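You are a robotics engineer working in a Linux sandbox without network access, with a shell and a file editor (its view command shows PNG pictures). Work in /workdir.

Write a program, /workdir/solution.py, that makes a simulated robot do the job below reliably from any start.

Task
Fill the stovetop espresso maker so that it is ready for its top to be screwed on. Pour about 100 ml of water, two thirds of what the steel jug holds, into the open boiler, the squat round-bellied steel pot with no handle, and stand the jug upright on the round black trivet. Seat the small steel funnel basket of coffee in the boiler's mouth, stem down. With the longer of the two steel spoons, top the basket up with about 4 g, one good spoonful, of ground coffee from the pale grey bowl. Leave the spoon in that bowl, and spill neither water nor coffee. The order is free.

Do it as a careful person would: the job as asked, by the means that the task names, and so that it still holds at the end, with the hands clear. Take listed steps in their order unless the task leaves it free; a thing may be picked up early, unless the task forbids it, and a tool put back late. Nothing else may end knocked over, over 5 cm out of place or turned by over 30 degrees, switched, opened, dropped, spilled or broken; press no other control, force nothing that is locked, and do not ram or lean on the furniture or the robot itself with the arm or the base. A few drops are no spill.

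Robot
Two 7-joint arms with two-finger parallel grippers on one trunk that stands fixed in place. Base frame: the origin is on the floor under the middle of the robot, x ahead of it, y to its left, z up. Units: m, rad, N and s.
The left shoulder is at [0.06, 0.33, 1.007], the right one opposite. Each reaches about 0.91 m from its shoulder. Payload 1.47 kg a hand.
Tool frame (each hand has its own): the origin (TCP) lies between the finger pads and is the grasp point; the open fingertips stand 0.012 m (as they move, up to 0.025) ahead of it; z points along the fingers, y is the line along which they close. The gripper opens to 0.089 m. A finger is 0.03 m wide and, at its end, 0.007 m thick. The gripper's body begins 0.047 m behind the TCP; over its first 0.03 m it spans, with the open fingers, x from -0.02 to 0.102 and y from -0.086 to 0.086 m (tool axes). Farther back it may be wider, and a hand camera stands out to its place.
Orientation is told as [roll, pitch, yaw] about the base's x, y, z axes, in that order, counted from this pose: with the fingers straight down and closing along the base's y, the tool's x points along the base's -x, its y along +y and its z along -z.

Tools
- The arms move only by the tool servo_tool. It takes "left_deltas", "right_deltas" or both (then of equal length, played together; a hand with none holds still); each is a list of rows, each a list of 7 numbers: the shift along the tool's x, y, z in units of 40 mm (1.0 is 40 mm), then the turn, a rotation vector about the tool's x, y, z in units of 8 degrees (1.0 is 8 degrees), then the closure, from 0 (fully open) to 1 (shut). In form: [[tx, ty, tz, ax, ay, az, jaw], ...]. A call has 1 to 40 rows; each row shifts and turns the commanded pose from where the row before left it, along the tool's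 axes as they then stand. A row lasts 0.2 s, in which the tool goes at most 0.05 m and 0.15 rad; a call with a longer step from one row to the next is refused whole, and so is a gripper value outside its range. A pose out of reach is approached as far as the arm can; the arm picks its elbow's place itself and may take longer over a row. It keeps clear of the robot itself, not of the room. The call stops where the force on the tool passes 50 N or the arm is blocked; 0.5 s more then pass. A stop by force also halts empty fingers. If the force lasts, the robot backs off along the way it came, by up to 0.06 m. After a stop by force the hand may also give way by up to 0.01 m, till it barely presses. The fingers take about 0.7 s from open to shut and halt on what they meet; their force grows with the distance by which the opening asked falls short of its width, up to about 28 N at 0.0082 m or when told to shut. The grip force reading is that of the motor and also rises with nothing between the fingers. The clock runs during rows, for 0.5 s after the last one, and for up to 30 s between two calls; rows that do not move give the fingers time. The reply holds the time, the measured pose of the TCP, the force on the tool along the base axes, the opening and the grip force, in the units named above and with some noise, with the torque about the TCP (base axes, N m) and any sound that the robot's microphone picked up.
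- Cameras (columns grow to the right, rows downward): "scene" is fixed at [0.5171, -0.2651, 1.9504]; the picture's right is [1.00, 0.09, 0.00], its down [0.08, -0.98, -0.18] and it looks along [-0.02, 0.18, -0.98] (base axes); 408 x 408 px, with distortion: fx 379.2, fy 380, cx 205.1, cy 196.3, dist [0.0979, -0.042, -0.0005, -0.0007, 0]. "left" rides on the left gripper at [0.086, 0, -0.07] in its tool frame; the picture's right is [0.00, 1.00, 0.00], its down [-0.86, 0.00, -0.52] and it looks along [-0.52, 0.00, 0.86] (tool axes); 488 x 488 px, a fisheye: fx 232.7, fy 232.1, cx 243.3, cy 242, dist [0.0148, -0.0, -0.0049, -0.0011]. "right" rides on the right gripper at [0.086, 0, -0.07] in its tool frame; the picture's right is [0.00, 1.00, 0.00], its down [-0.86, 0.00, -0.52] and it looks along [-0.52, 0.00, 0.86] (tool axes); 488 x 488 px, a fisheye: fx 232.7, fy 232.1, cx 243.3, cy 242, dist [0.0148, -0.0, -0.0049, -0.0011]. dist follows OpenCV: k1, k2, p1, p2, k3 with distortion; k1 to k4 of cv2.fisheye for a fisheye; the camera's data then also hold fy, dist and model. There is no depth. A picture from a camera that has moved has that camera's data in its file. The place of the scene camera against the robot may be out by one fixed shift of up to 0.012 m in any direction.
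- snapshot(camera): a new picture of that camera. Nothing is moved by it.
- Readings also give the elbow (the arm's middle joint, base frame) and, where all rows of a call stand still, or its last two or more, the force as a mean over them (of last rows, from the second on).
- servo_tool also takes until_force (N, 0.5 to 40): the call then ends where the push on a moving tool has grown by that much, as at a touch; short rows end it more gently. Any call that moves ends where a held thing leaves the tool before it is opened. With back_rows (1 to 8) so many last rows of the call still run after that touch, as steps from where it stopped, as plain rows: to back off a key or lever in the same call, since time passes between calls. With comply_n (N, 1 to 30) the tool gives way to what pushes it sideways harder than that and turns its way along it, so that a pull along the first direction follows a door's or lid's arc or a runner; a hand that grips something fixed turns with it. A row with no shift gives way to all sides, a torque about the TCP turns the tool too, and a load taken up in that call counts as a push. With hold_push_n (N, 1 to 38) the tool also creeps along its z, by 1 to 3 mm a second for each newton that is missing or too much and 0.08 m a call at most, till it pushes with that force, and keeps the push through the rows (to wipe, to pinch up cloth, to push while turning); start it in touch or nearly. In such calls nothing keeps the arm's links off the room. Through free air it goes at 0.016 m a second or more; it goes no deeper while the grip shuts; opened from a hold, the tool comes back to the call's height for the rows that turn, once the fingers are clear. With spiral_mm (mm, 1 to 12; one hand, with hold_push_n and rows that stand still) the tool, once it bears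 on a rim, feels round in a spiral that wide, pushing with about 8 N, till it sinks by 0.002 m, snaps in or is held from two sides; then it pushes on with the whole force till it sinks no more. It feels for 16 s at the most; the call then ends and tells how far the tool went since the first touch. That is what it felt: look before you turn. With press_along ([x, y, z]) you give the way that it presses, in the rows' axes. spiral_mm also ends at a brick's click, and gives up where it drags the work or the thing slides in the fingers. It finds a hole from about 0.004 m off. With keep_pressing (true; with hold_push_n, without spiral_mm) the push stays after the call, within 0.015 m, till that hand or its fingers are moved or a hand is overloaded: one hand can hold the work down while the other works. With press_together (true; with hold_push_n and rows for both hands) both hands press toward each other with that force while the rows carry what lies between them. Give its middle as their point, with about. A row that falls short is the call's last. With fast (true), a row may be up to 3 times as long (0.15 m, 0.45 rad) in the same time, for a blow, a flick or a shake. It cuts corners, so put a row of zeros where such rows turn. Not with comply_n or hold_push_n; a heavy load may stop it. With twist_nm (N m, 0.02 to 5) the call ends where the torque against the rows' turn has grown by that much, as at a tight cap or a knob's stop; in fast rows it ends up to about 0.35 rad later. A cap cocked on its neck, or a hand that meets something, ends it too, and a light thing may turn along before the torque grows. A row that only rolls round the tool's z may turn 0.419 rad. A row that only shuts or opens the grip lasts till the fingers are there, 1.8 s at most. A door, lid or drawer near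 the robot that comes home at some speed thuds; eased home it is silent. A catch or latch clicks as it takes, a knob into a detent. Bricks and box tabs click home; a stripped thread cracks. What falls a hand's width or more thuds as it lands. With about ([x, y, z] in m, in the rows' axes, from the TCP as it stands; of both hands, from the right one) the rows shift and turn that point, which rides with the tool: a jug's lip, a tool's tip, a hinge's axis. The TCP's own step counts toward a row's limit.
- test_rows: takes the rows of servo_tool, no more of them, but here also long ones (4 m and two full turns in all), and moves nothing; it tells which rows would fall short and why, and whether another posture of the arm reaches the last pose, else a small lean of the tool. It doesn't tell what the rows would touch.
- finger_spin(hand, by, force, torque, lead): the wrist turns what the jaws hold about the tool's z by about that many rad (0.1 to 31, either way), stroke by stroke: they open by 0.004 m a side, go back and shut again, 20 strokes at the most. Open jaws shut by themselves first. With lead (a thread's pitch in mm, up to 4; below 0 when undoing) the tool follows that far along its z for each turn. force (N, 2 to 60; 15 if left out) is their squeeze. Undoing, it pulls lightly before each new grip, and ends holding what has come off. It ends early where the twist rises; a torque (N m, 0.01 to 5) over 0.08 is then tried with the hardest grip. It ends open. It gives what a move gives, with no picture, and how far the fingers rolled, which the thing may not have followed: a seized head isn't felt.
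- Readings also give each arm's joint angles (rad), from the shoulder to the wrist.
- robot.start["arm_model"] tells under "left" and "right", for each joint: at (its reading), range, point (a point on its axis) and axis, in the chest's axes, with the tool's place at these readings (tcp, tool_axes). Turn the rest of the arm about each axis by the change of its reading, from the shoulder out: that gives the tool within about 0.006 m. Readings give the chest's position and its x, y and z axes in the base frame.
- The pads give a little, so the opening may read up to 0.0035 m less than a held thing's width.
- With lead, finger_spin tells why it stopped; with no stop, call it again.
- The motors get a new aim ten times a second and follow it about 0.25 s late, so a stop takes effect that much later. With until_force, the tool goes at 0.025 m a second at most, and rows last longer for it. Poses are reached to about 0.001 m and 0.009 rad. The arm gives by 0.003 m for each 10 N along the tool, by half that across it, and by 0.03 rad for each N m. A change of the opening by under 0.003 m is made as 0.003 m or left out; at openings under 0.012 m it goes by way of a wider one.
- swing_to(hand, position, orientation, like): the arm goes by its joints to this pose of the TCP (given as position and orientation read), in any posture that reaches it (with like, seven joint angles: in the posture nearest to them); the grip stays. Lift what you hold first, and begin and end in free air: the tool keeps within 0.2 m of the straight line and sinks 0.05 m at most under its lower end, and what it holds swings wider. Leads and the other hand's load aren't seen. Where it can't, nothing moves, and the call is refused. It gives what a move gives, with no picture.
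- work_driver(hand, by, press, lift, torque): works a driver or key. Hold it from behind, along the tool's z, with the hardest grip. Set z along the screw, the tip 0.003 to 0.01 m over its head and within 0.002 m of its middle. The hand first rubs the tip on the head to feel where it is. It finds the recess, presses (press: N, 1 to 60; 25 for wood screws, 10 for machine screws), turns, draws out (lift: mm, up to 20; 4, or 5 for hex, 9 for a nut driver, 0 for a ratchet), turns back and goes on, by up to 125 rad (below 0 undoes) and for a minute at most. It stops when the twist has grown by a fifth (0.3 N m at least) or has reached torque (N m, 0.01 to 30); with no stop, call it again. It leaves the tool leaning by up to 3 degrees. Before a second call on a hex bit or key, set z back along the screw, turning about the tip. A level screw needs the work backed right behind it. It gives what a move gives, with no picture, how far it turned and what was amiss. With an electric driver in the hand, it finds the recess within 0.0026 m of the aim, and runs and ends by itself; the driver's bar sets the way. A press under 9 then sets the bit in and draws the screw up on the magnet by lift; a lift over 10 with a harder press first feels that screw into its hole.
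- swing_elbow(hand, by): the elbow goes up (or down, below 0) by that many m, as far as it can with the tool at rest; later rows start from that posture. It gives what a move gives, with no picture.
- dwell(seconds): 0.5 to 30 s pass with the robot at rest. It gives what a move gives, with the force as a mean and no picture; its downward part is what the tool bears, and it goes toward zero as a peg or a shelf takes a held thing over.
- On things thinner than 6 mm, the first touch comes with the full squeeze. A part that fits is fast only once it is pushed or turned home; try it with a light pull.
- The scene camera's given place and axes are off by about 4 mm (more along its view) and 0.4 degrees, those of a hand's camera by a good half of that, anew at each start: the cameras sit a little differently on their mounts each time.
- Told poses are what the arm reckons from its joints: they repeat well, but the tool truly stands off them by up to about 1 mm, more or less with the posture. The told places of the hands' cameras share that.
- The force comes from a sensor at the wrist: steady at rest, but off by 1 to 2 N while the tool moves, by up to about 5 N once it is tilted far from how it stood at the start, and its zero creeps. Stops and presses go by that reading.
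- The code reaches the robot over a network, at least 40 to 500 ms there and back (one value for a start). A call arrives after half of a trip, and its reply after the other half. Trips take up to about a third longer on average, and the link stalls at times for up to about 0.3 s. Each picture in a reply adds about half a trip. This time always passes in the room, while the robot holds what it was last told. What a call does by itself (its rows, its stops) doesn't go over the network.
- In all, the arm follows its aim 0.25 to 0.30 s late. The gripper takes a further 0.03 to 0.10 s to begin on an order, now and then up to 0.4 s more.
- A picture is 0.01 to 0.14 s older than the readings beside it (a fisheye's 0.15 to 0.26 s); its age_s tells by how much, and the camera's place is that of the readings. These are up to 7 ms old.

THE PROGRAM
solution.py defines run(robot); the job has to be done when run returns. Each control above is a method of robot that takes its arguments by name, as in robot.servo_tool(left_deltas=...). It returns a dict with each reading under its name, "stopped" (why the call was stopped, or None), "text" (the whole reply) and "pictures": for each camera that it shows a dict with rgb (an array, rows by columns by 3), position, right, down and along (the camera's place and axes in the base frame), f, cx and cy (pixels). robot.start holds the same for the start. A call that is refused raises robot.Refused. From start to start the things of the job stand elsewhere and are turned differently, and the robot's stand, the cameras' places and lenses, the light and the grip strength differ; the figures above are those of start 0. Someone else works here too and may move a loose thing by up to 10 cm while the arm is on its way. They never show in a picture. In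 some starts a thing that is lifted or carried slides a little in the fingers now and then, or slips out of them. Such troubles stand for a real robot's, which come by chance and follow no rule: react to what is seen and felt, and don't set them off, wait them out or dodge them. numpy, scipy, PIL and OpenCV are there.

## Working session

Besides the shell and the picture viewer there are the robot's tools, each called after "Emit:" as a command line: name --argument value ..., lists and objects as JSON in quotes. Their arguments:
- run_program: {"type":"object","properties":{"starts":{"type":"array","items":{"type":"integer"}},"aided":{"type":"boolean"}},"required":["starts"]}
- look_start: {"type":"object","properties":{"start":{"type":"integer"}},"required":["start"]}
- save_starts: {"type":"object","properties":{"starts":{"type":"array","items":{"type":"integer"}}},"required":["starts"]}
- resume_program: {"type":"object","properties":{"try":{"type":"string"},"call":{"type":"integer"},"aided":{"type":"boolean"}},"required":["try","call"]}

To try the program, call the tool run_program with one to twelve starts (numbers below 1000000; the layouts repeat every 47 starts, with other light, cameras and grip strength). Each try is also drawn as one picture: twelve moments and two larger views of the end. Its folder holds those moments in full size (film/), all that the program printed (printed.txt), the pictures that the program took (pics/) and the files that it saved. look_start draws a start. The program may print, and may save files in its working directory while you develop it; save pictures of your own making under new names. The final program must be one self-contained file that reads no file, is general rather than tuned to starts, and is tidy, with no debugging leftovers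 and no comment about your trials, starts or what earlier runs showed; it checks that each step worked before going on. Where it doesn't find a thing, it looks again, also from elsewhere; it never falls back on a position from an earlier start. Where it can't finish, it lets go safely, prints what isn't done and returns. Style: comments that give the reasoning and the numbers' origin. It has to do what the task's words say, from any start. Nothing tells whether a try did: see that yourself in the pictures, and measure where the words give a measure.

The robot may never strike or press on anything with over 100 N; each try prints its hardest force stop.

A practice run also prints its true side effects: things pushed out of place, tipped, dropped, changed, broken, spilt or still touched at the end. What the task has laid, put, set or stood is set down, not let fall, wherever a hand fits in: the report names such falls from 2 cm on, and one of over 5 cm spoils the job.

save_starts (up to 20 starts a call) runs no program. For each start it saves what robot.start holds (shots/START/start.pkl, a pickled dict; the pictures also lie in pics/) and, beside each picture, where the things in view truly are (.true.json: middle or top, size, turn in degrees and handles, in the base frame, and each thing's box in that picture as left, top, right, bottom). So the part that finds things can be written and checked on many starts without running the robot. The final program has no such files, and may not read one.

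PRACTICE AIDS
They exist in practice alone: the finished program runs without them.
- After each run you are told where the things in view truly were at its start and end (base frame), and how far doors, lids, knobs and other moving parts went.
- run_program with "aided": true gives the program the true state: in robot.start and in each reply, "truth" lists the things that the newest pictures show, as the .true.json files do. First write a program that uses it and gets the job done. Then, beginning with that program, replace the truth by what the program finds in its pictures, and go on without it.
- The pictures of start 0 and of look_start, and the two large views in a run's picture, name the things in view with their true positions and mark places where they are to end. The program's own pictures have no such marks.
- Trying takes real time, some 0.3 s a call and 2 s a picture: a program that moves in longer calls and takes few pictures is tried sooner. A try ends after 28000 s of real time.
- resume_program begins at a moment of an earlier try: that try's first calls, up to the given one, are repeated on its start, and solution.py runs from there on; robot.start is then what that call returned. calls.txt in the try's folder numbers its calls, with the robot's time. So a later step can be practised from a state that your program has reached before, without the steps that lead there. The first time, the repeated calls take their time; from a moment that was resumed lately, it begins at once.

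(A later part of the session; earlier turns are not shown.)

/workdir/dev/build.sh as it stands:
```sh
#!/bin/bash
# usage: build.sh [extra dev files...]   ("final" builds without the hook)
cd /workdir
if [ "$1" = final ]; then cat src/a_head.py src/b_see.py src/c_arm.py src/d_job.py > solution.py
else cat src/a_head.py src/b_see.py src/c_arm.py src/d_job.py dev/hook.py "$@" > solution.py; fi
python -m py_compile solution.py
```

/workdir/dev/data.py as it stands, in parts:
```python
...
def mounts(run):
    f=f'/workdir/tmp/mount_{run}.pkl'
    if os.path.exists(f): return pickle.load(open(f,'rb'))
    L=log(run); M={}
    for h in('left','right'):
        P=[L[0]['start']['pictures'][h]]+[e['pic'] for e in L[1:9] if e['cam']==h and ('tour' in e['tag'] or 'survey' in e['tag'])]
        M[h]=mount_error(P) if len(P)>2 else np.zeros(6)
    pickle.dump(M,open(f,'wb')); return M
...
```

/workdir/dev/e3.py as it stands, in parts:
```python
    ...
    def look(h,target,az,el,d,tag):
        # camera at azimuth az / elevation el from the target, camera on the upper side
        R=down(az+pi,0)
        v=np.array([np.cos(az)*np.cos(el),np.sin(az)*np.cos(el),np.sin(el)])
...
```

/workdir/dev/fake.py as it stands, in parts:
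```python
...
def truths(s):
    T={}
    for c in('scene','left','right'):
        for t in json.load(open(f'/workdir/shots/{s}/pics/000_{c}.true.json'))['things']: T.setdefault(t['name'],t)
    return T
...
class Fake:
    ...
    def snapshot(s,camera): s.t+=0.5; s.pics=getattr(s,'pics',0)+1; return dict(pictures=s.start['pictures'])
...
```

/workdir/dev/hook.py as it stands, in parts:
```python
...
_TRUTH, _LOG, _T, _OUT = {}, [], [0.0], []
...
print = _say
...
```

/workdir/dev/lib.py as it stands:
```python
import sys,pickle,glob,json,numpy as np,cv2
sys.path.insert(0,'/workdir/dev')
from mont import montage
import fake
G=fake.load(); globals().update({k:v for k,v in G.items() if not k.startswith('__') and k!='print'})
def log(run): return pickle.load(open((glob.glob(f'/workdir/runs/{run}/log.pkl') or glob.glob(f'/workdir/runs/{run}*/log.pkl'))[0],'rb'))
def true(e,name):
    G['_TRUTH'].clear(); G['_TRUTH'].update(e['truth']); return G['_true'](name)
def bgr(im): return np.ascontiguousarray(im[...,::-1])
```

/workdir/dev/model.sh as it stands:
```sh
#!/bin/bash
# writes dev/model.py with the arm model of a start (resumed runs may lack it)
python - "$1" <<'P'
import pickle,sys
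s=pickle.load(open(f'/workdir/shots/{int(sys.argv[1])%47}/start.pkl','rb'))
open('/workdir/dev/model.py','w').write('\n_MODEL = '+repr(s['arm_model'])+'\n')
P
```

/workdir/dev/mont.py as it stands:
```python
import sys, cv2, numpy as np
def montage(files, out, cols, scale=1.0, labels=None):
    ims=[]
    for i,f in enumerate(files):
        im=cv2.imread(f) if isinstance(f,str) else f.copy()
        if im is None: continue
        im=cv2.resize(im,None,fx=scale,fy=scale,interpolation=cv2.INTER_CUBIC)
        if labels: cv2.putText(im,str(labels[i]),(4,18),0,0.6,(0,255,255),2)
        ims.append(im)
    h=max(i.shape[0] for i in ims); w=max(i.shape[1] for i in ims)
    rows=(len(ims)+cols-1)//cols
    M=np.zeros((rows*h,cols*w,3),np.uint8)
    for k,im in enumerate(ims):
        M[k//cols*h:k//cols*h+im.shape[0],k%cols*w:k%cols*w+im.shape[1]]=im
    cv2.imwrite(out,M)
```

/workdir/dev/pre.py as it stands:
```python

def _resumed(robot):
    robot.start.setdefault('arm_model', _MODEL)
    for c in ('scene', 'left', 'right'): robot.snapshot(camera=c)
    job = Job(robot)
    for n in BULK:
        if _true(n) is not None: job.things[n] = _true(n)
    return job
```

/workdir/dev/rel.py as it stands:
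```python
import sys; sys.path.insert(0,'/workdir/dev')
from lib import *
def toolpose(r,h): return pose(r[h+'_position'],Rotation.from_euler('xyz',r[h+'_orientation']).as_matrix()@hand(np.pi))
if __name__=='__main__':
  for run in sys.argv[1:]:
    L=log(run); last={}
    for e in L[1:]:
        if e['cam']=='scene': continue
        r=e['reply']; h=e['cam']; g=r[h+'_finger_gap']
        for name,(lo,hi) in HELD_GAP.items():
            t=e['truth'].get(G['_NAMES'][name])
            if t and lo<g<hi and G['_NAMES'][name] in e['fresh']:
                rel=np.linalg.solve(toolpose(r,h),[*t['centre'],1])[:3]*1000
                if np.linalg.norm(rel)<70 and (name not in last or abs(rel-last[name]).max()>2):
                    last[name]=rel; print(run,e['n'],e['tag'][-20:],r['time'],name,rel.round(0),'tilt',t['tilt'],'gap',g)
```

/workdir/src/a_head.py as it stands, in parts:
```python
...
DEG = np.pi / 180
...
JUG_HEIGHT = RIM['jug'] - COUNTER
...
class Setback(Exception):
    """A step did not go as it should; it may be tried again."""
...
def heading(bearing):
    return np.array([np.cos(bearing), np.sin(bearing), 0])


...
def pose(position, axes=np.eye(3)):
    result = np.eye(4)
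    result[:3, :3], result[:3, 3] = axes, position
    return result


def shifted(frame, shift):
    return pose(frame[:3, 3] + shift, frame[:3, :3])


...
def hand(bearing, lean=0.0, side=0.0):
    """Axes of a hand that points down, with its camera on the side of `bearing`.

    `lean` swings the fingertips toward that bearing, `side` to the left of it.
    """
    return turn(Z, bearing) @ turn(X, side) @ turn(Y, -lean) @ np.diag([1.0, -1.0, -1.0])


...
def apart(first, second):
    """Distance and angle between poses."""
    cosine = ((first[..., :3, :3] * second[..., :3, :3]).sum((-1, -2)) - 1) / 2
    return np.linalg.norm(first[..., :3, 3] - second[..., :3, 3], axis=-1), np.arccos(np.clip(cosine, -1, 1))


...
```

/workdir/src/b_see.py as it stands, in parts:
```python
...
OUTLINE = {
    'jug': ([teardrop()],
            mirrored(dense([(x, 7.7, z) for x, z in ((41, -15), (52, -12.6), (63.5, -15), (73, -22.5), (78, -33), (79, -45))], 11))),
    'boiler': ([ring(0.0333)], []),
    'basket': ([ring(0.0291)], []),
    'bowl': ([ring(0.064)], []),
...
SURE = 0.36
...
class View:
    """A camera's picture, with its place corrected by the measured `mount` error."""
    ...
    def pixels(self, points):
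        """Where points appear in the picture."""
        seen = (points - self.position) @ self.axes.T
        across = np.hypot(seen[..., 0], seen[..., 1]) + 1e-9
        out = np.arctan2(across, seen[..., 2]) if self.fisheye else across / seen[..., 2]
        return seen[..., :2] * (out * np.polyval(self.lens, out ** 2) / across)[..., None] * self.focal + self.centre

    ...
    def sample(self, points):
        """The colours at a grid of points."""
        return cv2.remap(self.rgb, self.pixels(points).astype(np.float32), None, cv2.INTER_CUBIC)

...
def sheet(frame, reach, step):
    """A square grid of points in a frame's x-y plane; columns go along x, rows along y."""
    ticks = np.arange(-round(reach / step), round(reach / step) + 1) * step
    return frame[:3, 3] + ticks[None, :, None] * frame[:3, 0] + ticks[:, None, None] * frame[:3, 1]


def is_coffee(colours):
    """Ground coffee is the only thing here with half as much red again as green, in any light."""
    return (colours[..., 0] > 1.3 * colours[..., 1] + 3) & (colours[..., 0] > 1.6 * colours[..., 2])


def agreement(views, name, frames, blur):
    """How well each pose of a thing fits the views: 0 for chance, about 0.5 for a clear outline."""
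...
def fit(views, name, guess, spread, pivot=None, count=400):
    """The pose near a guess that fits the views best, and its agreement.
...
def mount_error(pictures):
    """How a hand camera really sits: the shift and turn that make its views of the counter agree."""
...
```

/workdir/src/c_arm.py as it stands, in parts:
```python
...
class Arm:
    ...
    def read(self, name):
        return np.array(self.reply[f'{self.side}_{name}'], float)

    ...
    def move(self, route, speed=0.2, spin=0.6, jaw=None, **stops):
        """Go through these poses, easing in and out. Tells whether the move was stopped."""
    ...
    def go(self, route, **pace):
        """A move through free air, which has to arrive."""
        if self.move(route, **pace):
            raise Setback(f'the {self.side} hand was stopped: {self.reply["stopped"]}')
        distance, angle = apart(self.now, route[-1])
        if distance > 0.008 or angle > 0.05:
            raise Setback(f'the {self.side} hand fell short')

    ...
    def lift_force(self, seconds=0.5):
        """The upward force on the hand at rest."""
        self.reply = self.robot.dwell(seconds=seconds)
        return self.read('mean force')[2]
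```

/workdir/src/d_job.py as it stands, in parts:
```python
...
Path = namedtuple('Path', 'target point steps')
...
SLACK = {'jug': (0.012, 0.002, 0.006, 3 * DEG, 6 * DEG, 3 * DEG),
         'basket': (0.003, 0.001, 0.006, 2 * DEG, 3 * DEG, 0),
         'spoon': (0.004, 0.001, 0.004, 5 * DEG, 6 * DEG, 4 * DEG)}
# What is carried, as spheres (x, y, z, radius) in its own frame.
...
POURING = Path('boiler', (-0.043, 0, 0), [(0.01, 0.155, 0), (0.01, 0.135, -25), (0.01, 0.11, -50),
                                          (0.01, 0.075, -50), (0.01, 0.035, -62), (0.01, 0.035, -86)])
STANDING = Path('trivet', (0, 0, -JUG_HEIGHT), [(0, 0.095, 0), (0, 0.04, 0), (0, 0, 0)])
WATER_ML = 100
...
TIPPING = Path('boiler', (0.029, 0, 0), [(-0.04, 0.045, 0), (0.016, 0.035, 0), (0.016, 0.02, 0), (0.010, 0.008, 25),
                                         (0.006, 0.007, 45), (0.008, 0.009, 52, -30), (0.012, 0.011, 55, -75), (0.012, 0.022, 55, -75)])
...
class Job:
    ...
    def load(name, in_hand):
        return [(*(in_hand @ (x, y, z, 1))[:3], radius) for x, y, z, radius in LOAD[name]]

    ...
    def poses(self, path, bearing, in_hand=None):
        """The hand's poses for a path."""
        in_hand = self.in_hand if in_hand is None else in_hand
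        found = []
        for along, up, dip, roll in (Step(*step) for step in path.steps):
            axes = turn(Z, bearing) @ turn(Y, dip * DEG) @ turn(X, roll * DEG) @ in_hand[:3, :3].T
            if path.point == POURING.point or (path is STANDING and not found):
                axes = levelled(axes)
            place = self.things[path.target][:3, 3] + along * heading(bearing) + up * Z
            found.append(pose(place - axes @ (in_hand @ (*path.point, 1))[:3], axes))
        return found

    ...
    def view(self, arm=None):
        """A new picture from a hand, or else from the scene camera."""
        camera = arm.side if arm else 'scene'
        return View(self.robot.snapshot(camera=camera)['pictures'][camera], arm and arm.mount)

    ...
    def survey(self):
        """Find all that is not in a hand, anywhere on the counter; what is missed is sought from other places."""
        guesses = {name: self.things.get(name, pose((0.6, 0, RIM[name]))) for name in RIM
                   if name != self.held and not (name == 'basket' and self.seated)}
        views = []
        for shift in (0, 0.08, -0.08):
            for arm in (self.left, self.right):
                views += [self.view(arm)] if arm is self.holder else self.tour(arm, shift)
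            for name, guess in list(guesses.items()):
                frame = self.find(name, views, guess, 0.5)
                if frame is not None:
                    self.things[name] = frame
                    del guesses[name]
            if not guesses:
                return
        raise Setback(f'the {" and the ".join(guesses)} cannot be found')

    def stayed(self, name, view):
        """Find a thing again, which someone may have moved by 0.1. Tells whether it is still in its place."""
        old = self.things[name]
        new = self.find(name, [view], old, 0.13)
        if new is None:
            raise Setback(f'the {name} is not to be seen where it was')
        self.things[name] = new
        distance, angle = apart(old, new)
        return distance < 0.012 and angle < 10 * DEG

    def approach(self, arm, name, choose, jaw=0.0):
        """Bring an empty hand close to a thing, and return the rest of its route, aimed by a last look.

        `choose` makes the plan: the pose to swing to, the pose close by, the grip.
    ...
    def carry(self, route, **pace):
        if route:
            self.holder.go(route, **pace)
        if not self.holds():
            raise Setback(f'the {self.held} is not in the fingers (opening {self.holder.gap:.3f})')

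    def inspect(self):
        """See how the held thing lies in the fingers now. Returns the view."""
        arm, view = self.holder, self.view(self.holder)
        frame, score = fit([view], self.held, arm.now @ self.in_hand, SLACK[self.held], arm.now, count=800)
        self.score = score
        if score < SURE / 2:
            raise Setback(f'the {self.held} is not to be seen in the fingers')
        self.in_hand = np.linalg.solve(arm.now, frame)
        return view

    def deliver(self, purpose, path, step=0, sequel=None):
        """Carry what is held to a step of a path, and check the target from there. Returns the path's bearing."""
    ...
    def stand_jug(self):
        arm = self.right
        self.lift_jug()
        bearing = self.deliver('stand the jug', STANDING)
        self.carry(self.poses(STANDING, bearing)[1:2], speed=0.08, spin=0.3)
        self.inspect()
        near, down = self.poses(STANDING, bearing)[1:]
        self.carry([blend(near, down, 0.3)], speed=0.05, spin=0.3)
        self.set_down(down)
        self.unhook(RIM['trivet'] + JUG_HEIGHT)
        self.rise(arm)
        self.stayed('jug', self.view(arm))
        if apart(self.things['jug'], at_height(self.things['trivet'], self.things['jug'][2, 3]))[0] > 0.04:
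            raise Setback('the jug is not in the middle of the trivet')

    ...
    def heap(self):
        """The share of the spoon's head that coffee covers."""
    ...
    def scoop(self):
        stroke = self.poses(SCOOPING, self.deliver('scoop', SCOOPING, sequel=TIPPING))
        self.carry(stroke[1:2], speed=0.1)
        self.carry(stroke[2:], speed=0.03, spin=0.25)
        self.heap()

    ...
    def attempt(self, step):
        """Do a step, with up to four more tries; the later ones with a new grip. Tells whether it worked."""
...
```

View /workdir/start0/pics/000_scene.png

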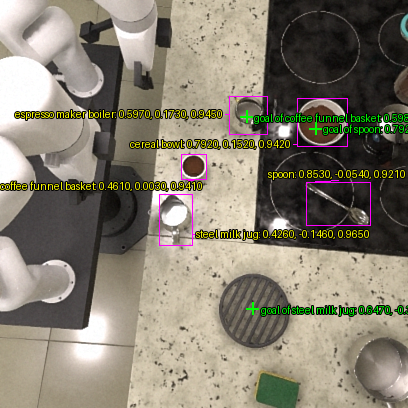

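```bash
cd /workdir; cat > tmp/t1.py <<'P'
import sys; sys.path.insert(0,'dev')
from lib import *
ims=[]
for r in (7,22,18,29,2,13,0,21):
    L=log(f'036_start{r}')
    es=[e for e in L if e.get('cam')=='scene']
    print(r,[(e['n'],e['tag']) for e in es][:3])
    if es: ims.append(bgr(es[0]['pic']['rgb'])[158:408,130:380])
cv2.imwrite('tmp/a.png',np.vstack([np.hstack(ims[:4]),np.hstack((ims+ims)[4:8])]))
P
python tmp/t1.py; cat dev/fake.py | head -120
```

```text
7 [(110, '_run_module_as_main/stand_jug/deliver'), (123, '_run_module_as_main/stand_jug/deliver'), (136, '_run_module_as_main/stand_jug/deliver')]
22 [(110, '_run_module_as_main/stand_jug/deliver'), (123, '_run_module_as_main/stand_jug/deliver'), (136, '_run_module_as_main/stand_jug/deliver')]
18 [(110, '_run_module_as_main/stand_jug/deliver'), (123, '_run_module_as_main/stand_jug/deliver'), (136, '_run_module_as_main/stand_jug/deliver')]
29 [(110, '_run_module_as_main/stand_jug/deliver'), (123, '_run_module_as_main/stand_jug/deliver'), (136, '_run_module_as_main/stand_jug/deliver')]
2 [(91, '_run_module_as_main/stand_jug/deliver')]
13 [(110, '_run_module_as_main/stand_jug/deliver'), (190, '_run_module_as_main/stand_jug/deliver'), (228, '_run_module_as_main/stand_jug/deliver')]
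0 [(110, '_run_module_as_main/stand_jug/deliver')]
21 [(110, '_run_module_as_main/stand_jug/deliver')]
"""kinematic stand-in for the robot, to test the planning offline"""
import sys,pickle,json,copy,io,contextlib,time,numpy as np
from scipy.spatial.transform import Rotation as Rot
def load(extra=''):
    G={'_LOUD':True}; src=''.join(open(f'/workdir/src/{f}.py').read() for f in('a_head','b_see','c_arm','d_job'))+open('/workdir/dev/hook.py').read()+extra
    exec(compile(src,'prog','exec'),G); return G
def truths(s):
    T={}
    for c in('scene','left','right'):
        for t in json.load(open(f'/workdir/shots/{s}/pics/000_{c}.true.json'))['things']: T.setdefault(t['name'],t)
    return T
class Refused(Exception): pass
class Fake:
    fake=True; Refused=Refused
    def __init__(s,G,n,rng=None):
        s.G=G; s.start=pickle.load(open(f'/workdir/shots/{n}/start.pkl','rb')); s.T=truths(n); s.t=0
        G['_TRUTH'].clear(); G['_TRUTH'].update(s.T)
        s.obj={k:G['_true'](k) for k in G['_NAMES']}
        if rng is not None:
            for tries in range(100):
                k=rng.choice(list(s.obj)); P=s.obj[k].copy(); P[:3,3]+=rng.uniform(.04,.1)*G['heading'](rng.uniform(0,7))
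                if k in('jug','spoon'): P[:3,:3]=G['turn'](G['Z'],rng.uniform(0,7))
                if P[0,3]>0.3 and all(np.linalg.norm(P[:2,3]+o*P[:2,0]-Q[:2,3]-o2*Q[:2,0])>r+r2+0.03 for j,Q in s.obj.items() if j!=k for o,r,_ in G['BULK'][k] for o2,r2,_ in G['BULK'][j]):
                    s.obj[k]=P; s.moved=k; break
        s.arm={h:G['Arm'](s,h) for h in('left','right')}; s.q={h:s.arm[h].rest.copy() for h in s.arm}; s.gap={h:0.0888 for h in s.arm}; s.held={}; s.water=150; s.scooped=False; s.log=[]; s.cmd={h:s.pose(h) for h in s.arm}
    def pose(s,h): return s.arm[h].chain(s.q[h][None])[0][0]
    def reply(s,stopped=None):
        r=dict(stopped=stopped,time=round(s.t,1),text='')
        for h in s.arm:
            P=s.pose(h); r[h+'_position']=P[:3,3]; r[h+'_orientation']=Rot.from_matrix(P[:3,:3]@np.diag([-1,1,-1])).as_euler('xyz'); r[h+'_joint angles']=s.q[h].copy(); r[h+'_finger_gap']=s.gap[h]
            f=0
            if h in s.held:
                k,rel=s.held[h]; s.obj[k]=P@rel
                if k=='jug':
                    tilt=np.degrees(np.arccos(np.clip(s.obj[k][2,2],-1,1))); s.water=min(s.water,np.interp(tilt,s.G['TILTS'],s.G['KEPT_ML'])); f=-(2.21+s.water*0.00981)
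                if k=='basket': f=-0.55
                if k=='spoon' and s.obj[k][2,3]<0.96 and np.linalg.norm(s.obj[k][:2,3]-s.obj['bowl'][:2,3])<0.04: s.scooped=True
                if abs(P[2,3]+0.0015-getattr(s,'floor',0))<0.0005: f+=3.3
            r[h+'_mean force']=r[h+'_contact_force']=[0,0,f]
        return r
    def servo_tool(s,until_force=None,**kw):
        h='left' if 'left_deltas' in kw else 'right'; A=s.arm[h]; stopped=None; s.rest=False
        rows=kw[h+'_deltas']; assert 1<=len(rows)<=40
        for row in rows:
            assert np.linalg.norm(row[:3])*0.04<=0.05 and np.linalg.norm(row[3:6])*np.radians(8)<=0.15,row
            C=s.cmd[h]@s.G['pose'](np.array(row[:3])*0.04,Rot.from_rotvec(np.array(row[3:6])*np.radians(8)).as_matrix()); s.t+=0.2
            if until_force:
                k,rel=s.held.get(h,[None,None]); low=min((C@(x,0,0.025,1))[2] for x in(-.015,.015))
                if k=='jug': floor=C[2,3]-(C@rel)[2,3]+(1.038 if np.linalg.norm(C[:2,3]-s.obj['trivet'][:2,3])<.08 else 1.02)
                elif k=='basket': floor=0.9975
                else: floor=C[2,3]-low+0.912
                if C[2,3]<floor: C[2,3]=floor; stopped='as much as was asked'; s.floor=floor
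            s.cmd[h]=C; s.q[h]=np.clip(A.follow(s.q[h][None],C[None],4)[0],A.low,A.high)
            g=0.0888*(1-row[6])
            if h in s.held:
                if g>s.gap[h]: s.reply(); del s.held[h]; s.gap[h]=g
            else:
                s.gap[h]=g
                for k,w,off in(('jug',0.08,0),('basket',0.0672,0),('spoon',0.007,-0.06)):
                    if g<w and np.linalg.norm((s.obj[k]@(off,0,0,1))[:3]-C[:3,3])<(0.06 if k=='jug' else 0.04): s.held[h]=(k,np.linalg.solve(C,s.obj[k])); s.gap[h]=w; break
            s.reply()
            if stopped: break
        s.t+=0.9
        return s.reply(stopped)
    def swing_to(s,hand,position,orientation,like):
        s.t+=1+abs(np.array(like)-s.q[hand]).max()/0.75; s.q[hand]=np.array(like); s.cmd[hand]=s.pose(hand); return s.reply()
    def dwell(s,seconds): s.t+=seconds+0.5; return s.reply()
    def snapshot(s,camera): s.t+=0.5; s.pics=getattr(s,'pics',0)+1; return dict(pictures=s.start['pictures'])
def trial(G,n,rng=None,verbose=False):
    F=Fake(G,n,rng); G['_LOG'].clear(); G['_OUT'].clear()
    def locate(views,name,guess,reach,free):
        P=F.obj[name].copy()
        return G['pose']((*P[:2,3],guess[2,3]),G['turn'](G['Z'],G['bearing_of'](P[:,0])) if name in('jug','spoon') else np.eye(3))
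    def fit(views,name,guess,*a,**k): return (guess if name=='basket' else F.obj[name].copy()),0.5
    G['locate']=locate; G['fit']=fit; G['mount_error']=lambda p: np.zeros(6); G['_LOUD']=False
    G['Job'].heap=lambda self: 0.0 if self.tipped or not F.scooped else 0.5
    for f in G.get('_FAKE',[]): f(F)
    with contextlib.redirect_stdout(io.StringIO()): G['run'](F)
    out='\n'.join(G['_OUT'])
    if verbose: print('\n'.join(l for l in out.split('\n') if not l.startswith(('  find','  inspect'))))
    return F,out
if __name__=='__main__':
    G=load(open('/workdir/dev/fakehook.py').read() if __import__('os').path.exists('/workdir/dev/fakehook.py') else '')
    a=sys.argv[1:]; seed=None
    if a and a[0].startswith('seed'): seed=int(a.pop(0)[4:])
    ids=[int(x) for x in a] or [i for i in range(40) if i!=11]
    for n in ids:
        t=time.time(); F,out=trial(G,n,None if seed is None else np.random.default_rng(seed*100+n),verbose=len(ids)==1)
        bad=sorted({l for l in out.split('\n') if 'Setback' in l and 'raise' not in l or 'Error' in l or 'not done' in l.lower() or 'again' in l})
        costs=[l.split('plan ')[1].split(' q ')[0] for l in out.split('\n') if '   plan ' in l and float(l.split('cost ')[1].split()[0])>2.2]
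        print(n,getattr(F,'moved',''),f'robot {F.t:.0f}s pics {F.pics} cpu {time.time()-t:.0f}s turns {out.count("] turn_jug")} moves {out.count("] move_spoon")}',bad,costs,flush=True)
```

View /workdir/tmp/a.png

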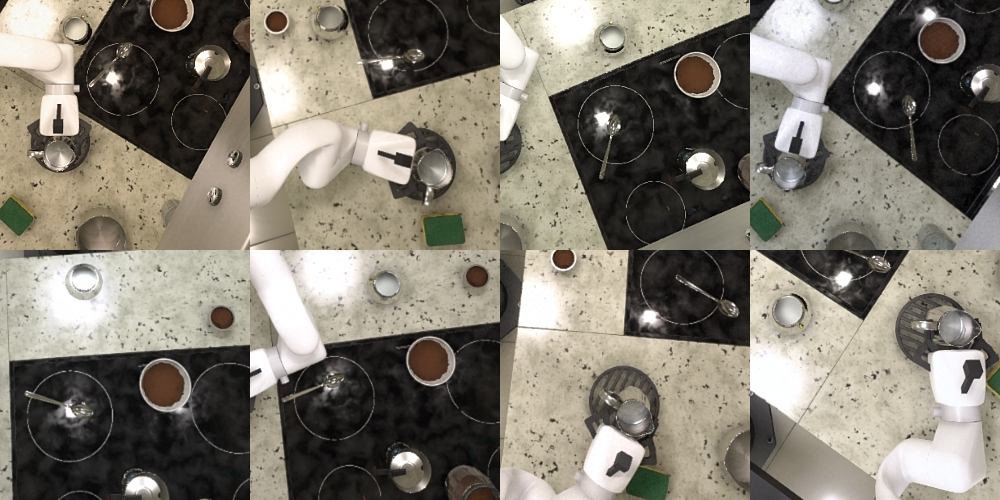

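```bash
cd /workdir; for r in 2 7 22; do echo == $r; grep -E "inspect.*spoon|heap|scoop|tip_in|left " runs/036_start$r/out.txt | cut -c1-150; done; cat > tmp/t1.py <<'P'
import sys; sys.path.insert(0,'dev')
from lib import *
ims=[]
for r in (2,7,22):
    L=log(f'036_start{r}')
    es=[e for e in L if e.get('in_hand',[0])[0]=='spoon']
    row=[]
    for e in [es[i] for i in (1,2,4,6)]:
        v=View(e['pic']); im=bgr(v.rgb)
        P=pose(e['reply']['left_position'],Rotation.from_euler('xyz',e['reply']['left_orientation']).as_matrix()@hand(np.pi))
        F=P@e['in_hand'][2]
        c=v.pixels((P@es[1]['in_hand'][2])[:3,3]).astype(int)
        im=cv2.resize(im,None,fx=1.5,fy=1.5,interpolation=cv2.INTER_CUBIC)
        for l in sum(OUTLINE['spoon'],[]):
            for p in v.pixels(l@F[:3,:3].T+F[:3,3])[::2]: cv2.circle(im,tuple(((p+.5)*1.5).astype(int)),1,(0,255,0),-1)
        c=(c*1.5).astype(int); row.append(im[c[1]-90:c[1]+210,c[0]-120:c[0]+120])
    ims.append(np.hstack(row))
cv2.imwrite('tmp/a.png',np.vstack(ims))
P
python tmp/t1.py
```

```text
== 2
  inspect 166 scoop/deliver/inspect spoon (0.43) change 3.0mm 1.5d gap 0.0068 err [-2.3  0.5 -1.9] tilt 1.5/5
   plan scoop: cost 0.78 q [ 0.6  0.5 -0.1  1.4 -0.4  1.1  1.1] -> [-0.2  0.4  0.3  1.5  0.3  1.2 -1.4]
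  inspect 169 scoop/deliver/inspect spoon (0.48) change 2.9mm 1.9d gap 0.0068 err [ 1.5  0.2 -1.8] tilt 2.0/5
  find 169 scoop/deliver/inspect bowl err 1.9,-2.6 moved 1.0 [0.66, 0.58, 0.16]
  inspect 172 scoop/heap/inspect spoon (0.37) change 20.9mm 17.5d gap 0.0068 err [-0.  -2.3 -4.7] tilt 16.4/4
heap 0.7
[172 t=290] scoop (55s real)
  inspect 173 tip_in/deliver/inspect spoon (0.43) change 13.7mm 7.5d gap 0.0068 err [ 7.  -1.4 -8. ] tilt 23.8/4
  inspect 176 tip_in/deliver/inspect spoon (0.42) change 30.7mm 26.4d gap 0.0068 err [ 3.3  0.3 -7.4] tilt 25.7/25
  find 176 tip_in/deliver/inspect boiler err 1.3,-2.7 moved 1.5 [0.81, 0.73, 0.18]
  inspect 177 tip_in/heap/inspect spoon (0.46) change 1.9mm 2.6d gap 0.0068 err [ 4.   0.6 -7.7] tilt 28.1/25
heap 0.7
  inspect 182 tip_in/heap/inspect spoon (0.39) change 3.1mm 1.3d gap 0.0068 err [ 1.2 -0.2 -5.1] tilt 2.8/2
heap 0.0
[182 t=317] tip_in (100s real)
  inspect 183 leave_spoon/deliver/inspect spoon (0.39) change 0.3mm 3.7d gap 0.0068 err [-1.3  0.5 -1.4] tilt 3.0/2
  inspect 186 leave_spoon/deliver/inspect spoon (0.46) change 0.9mm 1.3d gap 0.0068 err [ 0.3  1.1 -1.7] tilt 1.4/1
left 0.42 [-0.0037 -0.0002  0.0012]
== 7
  inspect 216 scoop/deliver/inspect spoon (0.50) change 3.8mm 1.3d gap 0.007 err [-0.1 -0.3 -2.9] tilt 1.3/3
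   plan scoop: cost 0.73 q [ 0.9  0.7 -0.1  1.3 -0.7  0.9  1.4] -> [ 0.5  0.2 -0.3  2.  -0.5  0.2  0.7]
  inspect 219 scoop/deliver/inspect spoon (0.34) change 0.9mm 2.9d gap 0.007 err [-2.  -1.3 -2. ] tilt 2.9/2
  find 219 scoop/deliver/inspect bowl err 0.1,1.4 moved 1.4 [0.66, 0.58]
  inspect 222 scoop/heap/inspect spoon (0.37) change 2.3mm 4.2d gap 0.007 err [-3.3 -1.4  0.1] tilt 4.1/3
heap 1.0
[222 t=401] scoop (47s real)
  inspect 223 tip_in/deliver/inspect spoon (0.36) change 0.7mm 1.0d gap 0.007 err [-3.1 -1.5 -0.1] tilt 4.3/3
  inspect 226 tip_in/deliver/inspect spoon (0.40) change 5.9mm 6.3d gap 0.007 err [-1.  -1.7 -1. ] tilt 6.3/7
  find 226 tip_in/deliver/inspect boiler err -2.1,1.7 moved 2.2 [0.61, 0.53, 0.26]
  inspect 227 tip_in/heap/inspect spoon (0.40) change 0.9mm 1.1d gap 0.007 err [-0.7 -2.  -0.8] tilt 7.1/7
heap 0.97
  inspect 232 tip_in/heap/inspect spoon (0.37) change 1.0mm 0.7d gap 0.007 err [-0.9 -2.2 -1.3] tilt 1.1/3
heap 0.0
[232 t=428] tip_in (69s real)
  inspect 233 leave_spoon/deliver/inspect spoon (0.37) change 0.3mm 0.2d gap 0.007 err [-1.  -1.5 -1.3] tilt 1.3/3
  inspect 236 leave_spoon/deliver/inspect spoon (0.32) change 7.7mm 6.2d gap 0.007 err [-0.1 -0.5  3.1] tilt 6.5/7
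left 0.38 [-0.0001 -0.0067 -0.003 ]
== 22
  inspect 264 scoop/deliver/inspect spoon (0.44) change 3.3mm 0.7d gap 0.0076 err [-2.2  1.1 -6.5] tilt 0.5/1
   plan scoop: cost 0.74 q [ 0.8  0.7 -0.2  1.2 -0.5  0.6  0.9] -> [ 1.   0.3 -0.7  1.8 -0.7  0.6  1.3]
  inspect 267 scoop/deliver/inspect spoon (0.33) change 0.6mm 1.5d gap 0.0076 err [-1.9  0.9 -7. ] tilt 1.3/1
  find 267 scoop/deliver/inspect bowl err -2.2,-1.0 moved 1.9 [0.62, 0.54, 0.15]
  inspect 270 scoop/heap/inspect spoon (0.36) change 6.3mm 7.1d gap 0.0076 err [-1.8  0.9 -3.9] tilt 7.0/3
heap 0.94
[270 t=544] scoop (37s real)
  inspect 271 tip_in/deliver/inspect spoon (0.36) change 0.2mm 0.3d gap 0.0076 err [-2.8  0.8 -3. ] tilt 7.3/3
  inspect 274 tip_in/deliver/inspect spoon (0.40) change 3.7mm 1.7d gap 0.0076 err [-4.   1.8 -1.6] tilt 1.4/7
  find 274 tip_in/deliver/inspect boiler err -3.6,-0.1 moved 1.6 [0.61, 0.53, 0.2]
  inspect 275 tip_in/heap/inspect spoon (0.39) change 0.6mm 1.7d gap 0.0076 err [-5.7  0.5  0.7] tilt 0.7/7
heap 0.95
  inspect 280 tip_in/heap/inspect spoon (0.39) change 3.4mm 1.6d gap 0.0072 err [-6.   1.2  0.9] tilt 1.7/6
heap 0.0
[280 t=572] tip_in (62s real)
  inspect 281 leave_spoon/deliver/inspect spoon (0.39) change 0.4mm 0.7d gap 0.0072 err [-6.6  0.8  0.7] tilt 2.4/6
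  inspect 284 leave_spoon/deliver/inspect spoon (0.35) change 0.8mm 2.0d gap 0.0072 err [-6.5  1.1  0.6] tilt 1.7/5
left 0.41 [ 0.0003 -0.0027 -0.0003]
```

View /workdir/tmp/a.png

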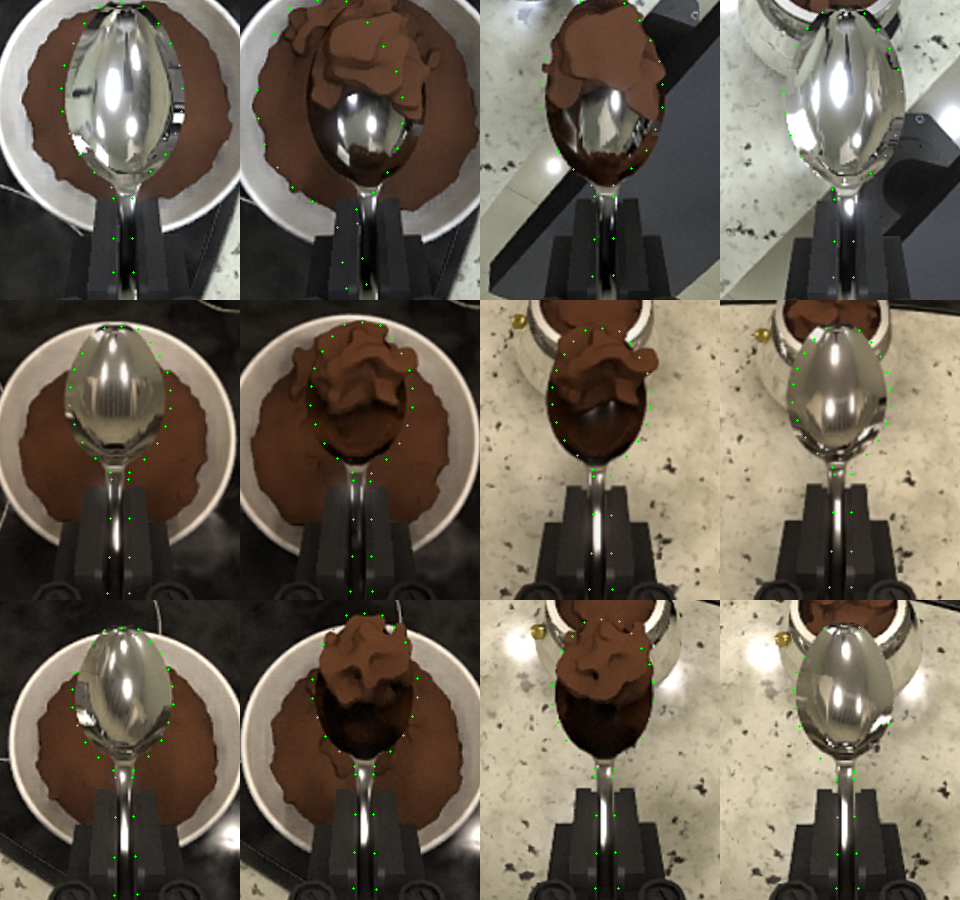

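```bash
cd /workdir; cat dev/data.py; cat > tmp/t1.py <<'P'
import sys; sys.path.insert(0,'dev')
from lib import *
import data
for r in (2,7,22):
    run=f'036_start{r}'; L=log(run); M=data.mounts(run) if False else None
    pics=[e['pic'] for e in L if e.get('cam')=='left' and 'tour' in e['tag']][:3]
    mount=mount_error([L[0]['start']['pictures']['left']]+pics)
    es=[e for e in L if e.get('in_hand',[0])[0]=='spoon']
    H0=es[0]['in_hand'][1]; print(r,'H0',H0[:3,3].round(4),H0[:3,0].round(3),H0[:3,1].round(3))
    for sl in ((0.004,0.001,0.004,5*DEG,6*DEG,4*DEG),(0.003,0.0005,0.003,1*DEG,4*DEG,1*DEG)):
      out=[]
      for e in es:
        v=View(e['pic'],mount)
        P=pose(e['reply']['left_position'],Rotation.from_euler('xyz',e['reply']['left_orientation']).as_matrix()@hand(np.pi))
        if e is es[0]:
            F,s=fit([v],'spoon',P@H0,(0.004,0.001,0.004,5*DEG,6*DEG,4*DEG),P,count=800); H1=np.linalg.solve(P,F); s0=agreement([v],'spoon',(P@H0)[None],0.001)[0]; d=apart(H0,H1)
        else:
            F,s=fit([v],'spoon',P@H1,sl,P,count=800); s0=agreement([v],'spoon',(P@H1)[None],0.001)[0]; d=apart(P@H1,F)
        out.append(f'{s0:.2f}>{s:.2f} {d[0]*1000:.0f}mm {d[1]/DEG:.0f}d')
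      print('  ',' | '.join(out))
P
python tmp/t1.py
```

```text
import sys,os; sys.path.insert(0,'/workdir/dev')
from lib import *
from rel import toolpose
def mounts(run):
    f=f'/workdir/tmp/mount_{run}.pkl'
    if os.path.exists(f): return pickle.load(open(f,'rb'))
    L=log(run); M={}
    for h in('left','right'):
        P=[L[0]['start']['pictures'][h]]+[e['pic'] for e in L[1:9] if e['cam']==h and ('tour' in e['tag'] or 'survey' in e['tag'])]
        M[h]=mount_error(P) if len(P)>2 else np.zeros(6)
    pickle.dump(M,open(f,'wb')); return M
def entries(run):
    L=log(run); M=mounts(run)
    for e in L[1:]:
        e['view']=View(e['pic'],M.get(e['cam'])); e['run']=run
        if e['cam']!='scene': e['tool']=toolpose(e['reply'],e['cam']); e['gap']=e['reply'][e['cam']+'_finger_gap']
        yield e
2 H0 [ 0.0454 -0.001   0.0387] [ 0.906 -0.004  0.424] [-0.003 -1.    -0.003]
   0.41>0.43 3mm 2d | 0.42>0.48 3mm 2d | 0.40>0.43 1mm 3d | 0.41>0.45 2mm 0d | 0.39>0.43 4mm 1d | 0.40>0.46 3mm 1d | 0.39>0.39 1mm 0d | 0.38>0.39 0mm 3d | 0.43>0.46 1mm 0d
   0.41>0.43 3mm 2d | 0.42>0.48 3mm 1d | 0.40>0.43 1mm 0d | 0.41>0.45 2mm 0d | 0.39>0.43 4mm 0d | 0.40>0.46 3mm 0d | 0.39>0.39 1mm 0d | 0.38>0.39 1mm 0d | 0.43>0.46 1mm 0d
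7 H0 [ 0.0365 -0.0008  0.058 ] [ 0.71  -0.     0.705] [ 0.001 -1.    -0.001]
   0.45>0.50 4mm 1d | 0.30>0.34 1mm 3d | 0.32>0.36 4mm 4d | 0.31>0.36 4mm 4d | 0.38>0.40 4mm 2d | 0.37>0.40 4mm 3d | 0.34>0.37 3mm 3d | 0.33>0.37 3mm 3d | 0.22>0.31 5mm 3d
   0.45>0.50 4mm 1d | 0.30>0.34 1mm 1d | 0.32>0.36 4mm 3d | 0.31>0.36 4mm 3d | 0.38>0.39 3mm 2d | 0.37>0.39 3mm 2d | 0.34>0.36 3mm 1d | 0.33>0.36 3mm 1d | 0.22>0.30 5mm 2d
22 H0 [0.0378 0.0001 0.0573] [0.707 0.004 0.708] [ 0.002 -1.     0.004]
   0.35>0.44 3mm 1d | 0.29>0.33 1mm 1d | 0.30>0.36 6mm 7d | 0.29>0.36 6mm 7d | 0.34>0.40 3mm 1d | 0.35>0.39 1mm 3d | 0.34>0.37 1mm 2d | 0.34>0.36 1mm 3d | 0.30>0.30 1mm 1d
   0.35>0.44 3mm 1d | 0.29>0.30 1mm 1d | 0.30>0.35 6mm 6d | 0.29>0.35 6mm 6d | 0.34>0.39 3mm 1d | 0.35>0.38 1mm 2d | 0.34>0.36 1mm 1d | 0.34>0.36 1mm 1d | 0.30>0.30 2mm 1d
```

```bash
cd /workdir; cp src/d_job.py dev/d_job_v4.py; python - <<'P'
import re
p='src/d_job.py'; s=open(p).read()
def rep(a,b):
    global s
    assert s.count(a)==1,(s.count(a),a); s=s.replace(a,b)
rep("""         'spoon': (0.004, 0.001, 0.004, 5 * DEG, 6 * DEG, 4 * DEG)}""","""         'spoon': (0.004, 0.0005, 0.004, 2 * DEG, 6 * DEG, 2 * DEG)}""")
rep("""STANDING = Path('trivet', (0, 0, -JUG_HEIGHT), [(0, 0.095, 0), (0, 0.04, 0), (0, 0, 0)])""",
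"""# The first step is beside the trivet, where hand and jug leave it in view of the scene camera.
STANDING = Path('trivet', (0, 0, -JUG_HEIGHT), [(0.15, 0.095, 0), (0, 0.095, 0), (0, 0.04, 0), (0, 0, 0)])""")
rep("""            if path.point == POURING.point or (path is STANDING and not found):""","""            if path.point == POURING.point or (path is STANDING and len(found) < 2):""")
rep("""        self.things[name] = new
        distance, angle = apart(old, new)
        return distance < 0.012 and angle < 10 * DEG
""","""        distance, angle = apart(old, new)
        # The scene camera may be off by 0.02, so it only corrects a place that has clearly changed.
        if view.fisheye or distance > 0.025:
            self.things[name] = new
        return apart(old, self.things[name])[0] < 0.012 and angle < 10 * DEG
""")
rep("""        frame, score = fit([view], self.held, arm.now @ self.in_hand, SLACK[self.held], arm.now, count=800)
        self.score = score
        if score < SURE / 2:
            raise Setback(f'the {self.held} is not to be seen in the fingers')
        self.in_hand = np.linalg.solve(arm.now, frame)
        return view
""","""        guess = arm.now @ self.in_hand
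        frame, score = fit([view], self.held, guess, SLACK[self.held], arm.now, count=800)
        self.score = score
        if score < SURE / 2:
            raise Setback(f'the {self.held} is not to be seen in the fingers')
        # Reflections and coffee blur the spoon's outline, so it has slid only if the fit is far better.
        if self.held != 'spoon' or score > agreement([view], 'spoon', guess[None], 0.001)[0] + 0.12:
            self.in_hand = np.linalg.solve(arm.now, frame)
        return view
""")
rep("""        self.carry(self.poses(STANDING, bearing)[1:2], speed=0.08, spin=0.3)
        self.inspect()
        near, down = self.poses(STANDING, bearing)[1:]
""","""        self.carry(self.poses(STANDING, bearing)[1:3], speed=0.1, spin=0.3)
        self.inspect()
        near, down = self.poses(STANDING, bearing)[2:]
""")
rep("""            if not guesses:
                return
        raise Setback(f'the {" and the ".join(guesses)} cannot be found')
""","""            if not guesses:
                return
        # What has been seen before may merely be hidden now; each step takes its own close look.
        if set(guesses) - set(self.things):
            raise Setback(f'the {" and the ".join(guesses)} cannot be found')
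""")
open(p,'w').write(s)
P
cat > dev/r11.py <<'P'
_LOUD=True
def _run(robot):
    job=_resumed(robot); arm=job.left; arm.jaw=1.0
    b=job.things['bowl'][:3,3]; P=arm.now
    d=np.array([-0.02,-0.14,0]) if b[1]>0 else np.array([-0.04,0.14,0])
    arm.go([shifted(P,d)],speed=0.08)
    P=arm.now; t=_TRUTH['spoon']; ax=heading(t['yaw']*DEG)
    R=Rotation.from_rotvec(np.cross(Z,ax)*55*DEG).as_matrix()
    Q=pose(P[:3,3]+0.02*Z,R@P[:3,:3]); arm.move([Q],spin=0.3)
    ax=R@ax; Q2=pose(Q[:3,3],Rotation.from_rotvec(ax*-80*DEG).as_matrix()@Q[:3,:3]); arm.move([Q2],spin=0.4); arm.lift_force(1); arm.move([Q,P])
    robot.snapshot(camera='left')
P
dev/model.sh 7; dev/build.sh dev/model.py dev/pre.py dev/r11.py; sed -n 218,224p runs/036_start7/calls.txt
```

```text
218 391.4 s servo_tool
219 391.6 s snapshot
220 394.6 s servo_tool
221 400.7 s servo_tool
222 400.9 s snapshot
223 401.4 s snapshot
224 403.2 s servo_tool
```

Emit:
resume_program --try "036_start7" --call 222 --aided true

```text
start 7: the program ran to its end; ended at 418 s after 9 calls; force stops 0; side effects: spilled 5 ml or g; coffee spoon is still touched; something was spilt; picture: runs/043_start7/film.png
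truly, at the start (base frame, m): steel milk jug middle [0.395, -0.306, 0.965], turned -111.0 degrees; espresso maker boiler middle [0.533, -0.02, 0.944], turned -135.0 degrees; trivet top [0.667, -0.335, 0.928], turned -83.0 degrees; coffee funnel basket middle [0.523, 0.337, 0.941], turned -179.0 degrees; moka pot top [0.533, -0.02, 0.914], turned -135.0 degrees; spoon middle [0.681, -0.058, 0.921], turned 77.0 degrees; cereal bowl middle [0.752, 0.175, 0.942], turned -147.0 degrees
truly, at the end (base frame, m): steel milk jug middle [0.642, -0.344, 0.983], turned -150.0 degrees; espresso maker boiler middle [0.533, -0.02, 0.944], turned -135.0 degrees; trivet top [0.667, -0.335, 0.928], turned -83.0 degrees; coffee funnel basket middle [0.532, -0.019, 0.948], turned 125.0 degrees; moka pot top [0.533, -0.02, 0.914], turned -135.0 degrees; spoon middle [0.659, 0.025, 1.033], turned -2.0 degrees; cereal bowl middle [0.752, 0.175, 0.942], turned -147.0 degrees; espresso maker lid middle [0.91, 0.072, 1.029], turned to -0.0 degrees (shut 0.0, open 108.0); espresso maker top middle [0.91, 0.071, 0.972], turned -90.0 degrees; trivet middle [0.667, -0.335, 0.919], turned -83.0 degrees; swing-top coffee jar middle [1.009, 0.247, 0.977], turned -71.0 degrees; swing-top jar lid middle [0.973, 0.354, 1.019], turned to 192.0 degrees (shut 0.0, open 192.0)
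truly, parts that move: espresso maker lid turns from 0 (shut) to 108 (open) degrees: -0 at the start, -0 to -0 on the way, -0 at the end; cloth cupboard drawer slides from 0 (shut) to 475 (open) mm: 0 at the start, 0 to 0 on the way, 0 at the end; swing-top jar lid turns from 0 (shut) to 192 (open) degrees: 192 at the start, 192 to 192 on the way, 192 at the end; swing-top jar clasp turns from 0 (shut) to 75 (open) degrees: 33 at the start, 33 to 33 on the way, 33 at the end
```

```bash
cd /workdir; dev/model.sh 2; dev/build.sh dev/model.py dev/pre.py dev/r11.py
```

```text
(no output)
```

Emit:
resume_program --try "036_start2" --call 172 --aided true

```text
start 2: the program ran to its end; ended at 300 s after 9 calls; force stops 0; side effects: spilled 7 ml or g; coffee spoon is still touched; something was spilt; picture: runs/044_start2/film.png
truly, at the start (base frame, m): steel milk jug middle [0.443, -0.116, 0.965], turned -159.0 degrees; espresso maker boiler middle [0.386, 0.037, 0.944], turned 170.0 degrees; trivet top [0.634, -0.306, 0.928], turned 169.0 degrees; coffee funnel basket middle [0.517, 0.387, 0.941], turned -57.0 degrees; moka pot top [0.386, 0.037, 0.914], turned 170.0 degrees; spoon middle [0.706, -0.053, 0.921], turned 70.0 degrees; cereal bowl middle [0.676, 0.221, 0.942], turned -110.0 degrees
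truly, at the end (base frame, m): steel milk jug middle [0.617, -0.305, 0.983], turned 165.0 degrees; espresso maker boiler middle [0.386, 0.037, 0.944], turned 169.0 degrees; trivet top [0.634, -0.306, 0.928], turned 169.0 degrees; coffee funnel basket middle [0.387, 0.036, 0.948], turned -127.0 degrees; moka pot top [0.386, 0.037, 0.914], turned 169.0 degrees; spoon middle [0.636, 0.15, 1.022], turned -75.0 degrees; cereal bowl middle [0.676, 0.221, 0.942], turned -110.0 degrees; espresso maker lid middle [0.91, 0.122, 1.029], turned to -0.0 degrees (shut 0.0, open 108.0); espresso maker top middle [0.91, 0.121, 0.972], turned -90.0 degrees; swing-top coffee jar middle [1.009, 0.297, 0.977], turned -71.0 degrees; swing-top jar lid middle [0.973, 0.404, 1.019], turned to 192.0 degrees (shut 0.0, open 192.0)
truly, parts that move: espresso maker lid turns from 0 (shut) to 108 (open) degrees: -0 at the start, -0 to -0 on the way, -0 at the end; cloth cupboard drawer slides from 0 (shut) to 475 (open) mm: 0 at the start, 0 to 0 on the way, 0 at the end; swing-top jar lid turns from 0 (shut) to 192 (open) degrees: 192 at the start, 192 to 192 on the way, 192 at the end
```

```bash
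cd /workdir; grep -l -i "spill" runs/*/printed.txt runs/*/calls.txt 2>/dev/null | head; cat > tmp/t1.py <<'P'
import sys; sys.path.insert(0,'dev')
from lib import *
ims=[]
for r in ('043','044'):
    L=log(r); e=L[-1]; ims.append(bgr(e['pic']['rgb']))
cv2.imwrite('tmp/a.png',np.hstack(ims))
# coffee disc radius in the start pictures
out=[]
for s in range(40):
    if s==11: continue
    st=pickle.load(open(f'shots/{s}/start.pkl','rb')); T=fake.truths(s); v=View(st['pictures']['scene'])
    c=np.array(T['cereal bowl']['centre']); c[2]=0.952
    im=v.sample(sheet(pose(c),0.075,0.001)).astype(float); out.append(round(np.sqrt(is_coffee(im).sum()/np.pi),1))
print(out)
P
python tmp/t1.py
```

```text
[np.float64(52.9), np.float64(53.3), np.float64(52.4), np.float64(53.5), np.float64(53.0), np.float64(52.4), np.float64(51.8), np.float64(54.8), np.float64(53.8), np.float64(52.5), np.float64(52.4), np.float64(52.3), np.float64(53.0), np.float64(54.4), np.float64(55.1), np.float64(53.3), np.float64(52.4), np.float64(53.1), np.float64(53.9), np.float64(53.5), np.float64(53.3), np.float64(52.0), np.float64(53.3), np.float64(52.6), np.float64(53.8), np.float64(54.4), np.float64(54.2), np.float64(52.9), np.float64(52.3), np.float64(52.1), np.float64(51.6), np.float64(53.5), np.float64(54.4), np.float64(53.2), np.float64(52.7), np.float64(52.7), np.float64(51.4), np.float64(53.9), np.float64(56.2)]
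```

View /workdir/tmp/a.png

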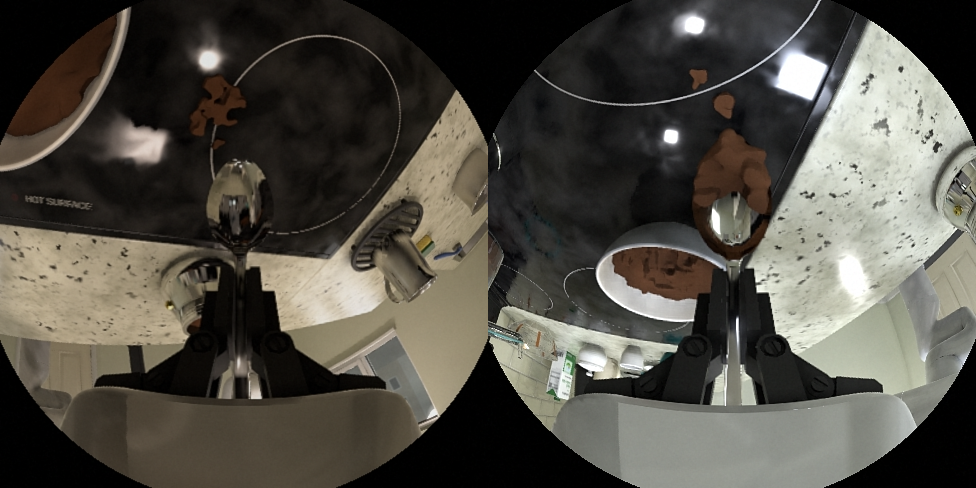

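```bash
cd /workdir; cat > dev/r12.py <<'P'
_RAISE=0.0025
SCOOPING=SCOOPING._replace(steps=[(a,u+_RAISE*(2<=i<=4),d) for i,(a,u,d) in enumerate(SCOOPING.steps)])
def _run(robot):
    job=Job(robot); job.survey(); job.attempt(job.take_spoon); job.scoop()
    path = job.poses(TIPPING, job.deliver('empty the spoon', TIPPING)); job.heap()
P
dev/build.sh dev/r12.py; python dev/fake.py 2>&1 0 1 2 3 4 5 6 7 8 9 10 12 13 14 15 16 | cut -c1-150
```

```text
prog:1305: UserWarning: Gimbal lock detected. Setting third angle to zero since it is not possible to uniquely determine all angles.
0  robot 322s pics 42 cpu 4s turns 1 moves 0 [] []
1  robot 324s pics 42 cpu 5s turns 1 moves 0 [] []
2  robot 331s pics 42 cpu 6s turns 0 moves 1 [] []
3  robot 326s pics 42 cpu 5s turns 0 moves 1 [] []
4  robot 288s pics 39 cpu 3s turns 0 moves 0 [] []
5  robot 320s pics 42 cpu 5s turns 1 moves 0 [] []
6  robot 318s pics 42 cpu 6s turns 1 moves 0 [] []
7  robot 367s pics 45 cpu 7s turns 1 moves 1 [] []
8  robot 333s pics 42 cpu 5s turns 0 moves 1 [] []
9  robot 371s pics 45 cpu 7s turns 1 moves 1 [] []
10  robot 363s pics 45 cpu 7s turns 1 moves 1 [] []
12  robot 316s pics 42 cpu 5s turns 1 moves 0 [] []
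13  robot 365s pics 45 cpu 8s turns 1 moves 1 [] []
14  robot 318s pics 42 cpu 5s turns 1 moves 0 [] []
15  robot 323s pics 42 cpu 5s turns 1 moves 0 [] []
16  robot 319s pics 42 cpu 5s turns 1 moves 0 [] []
```

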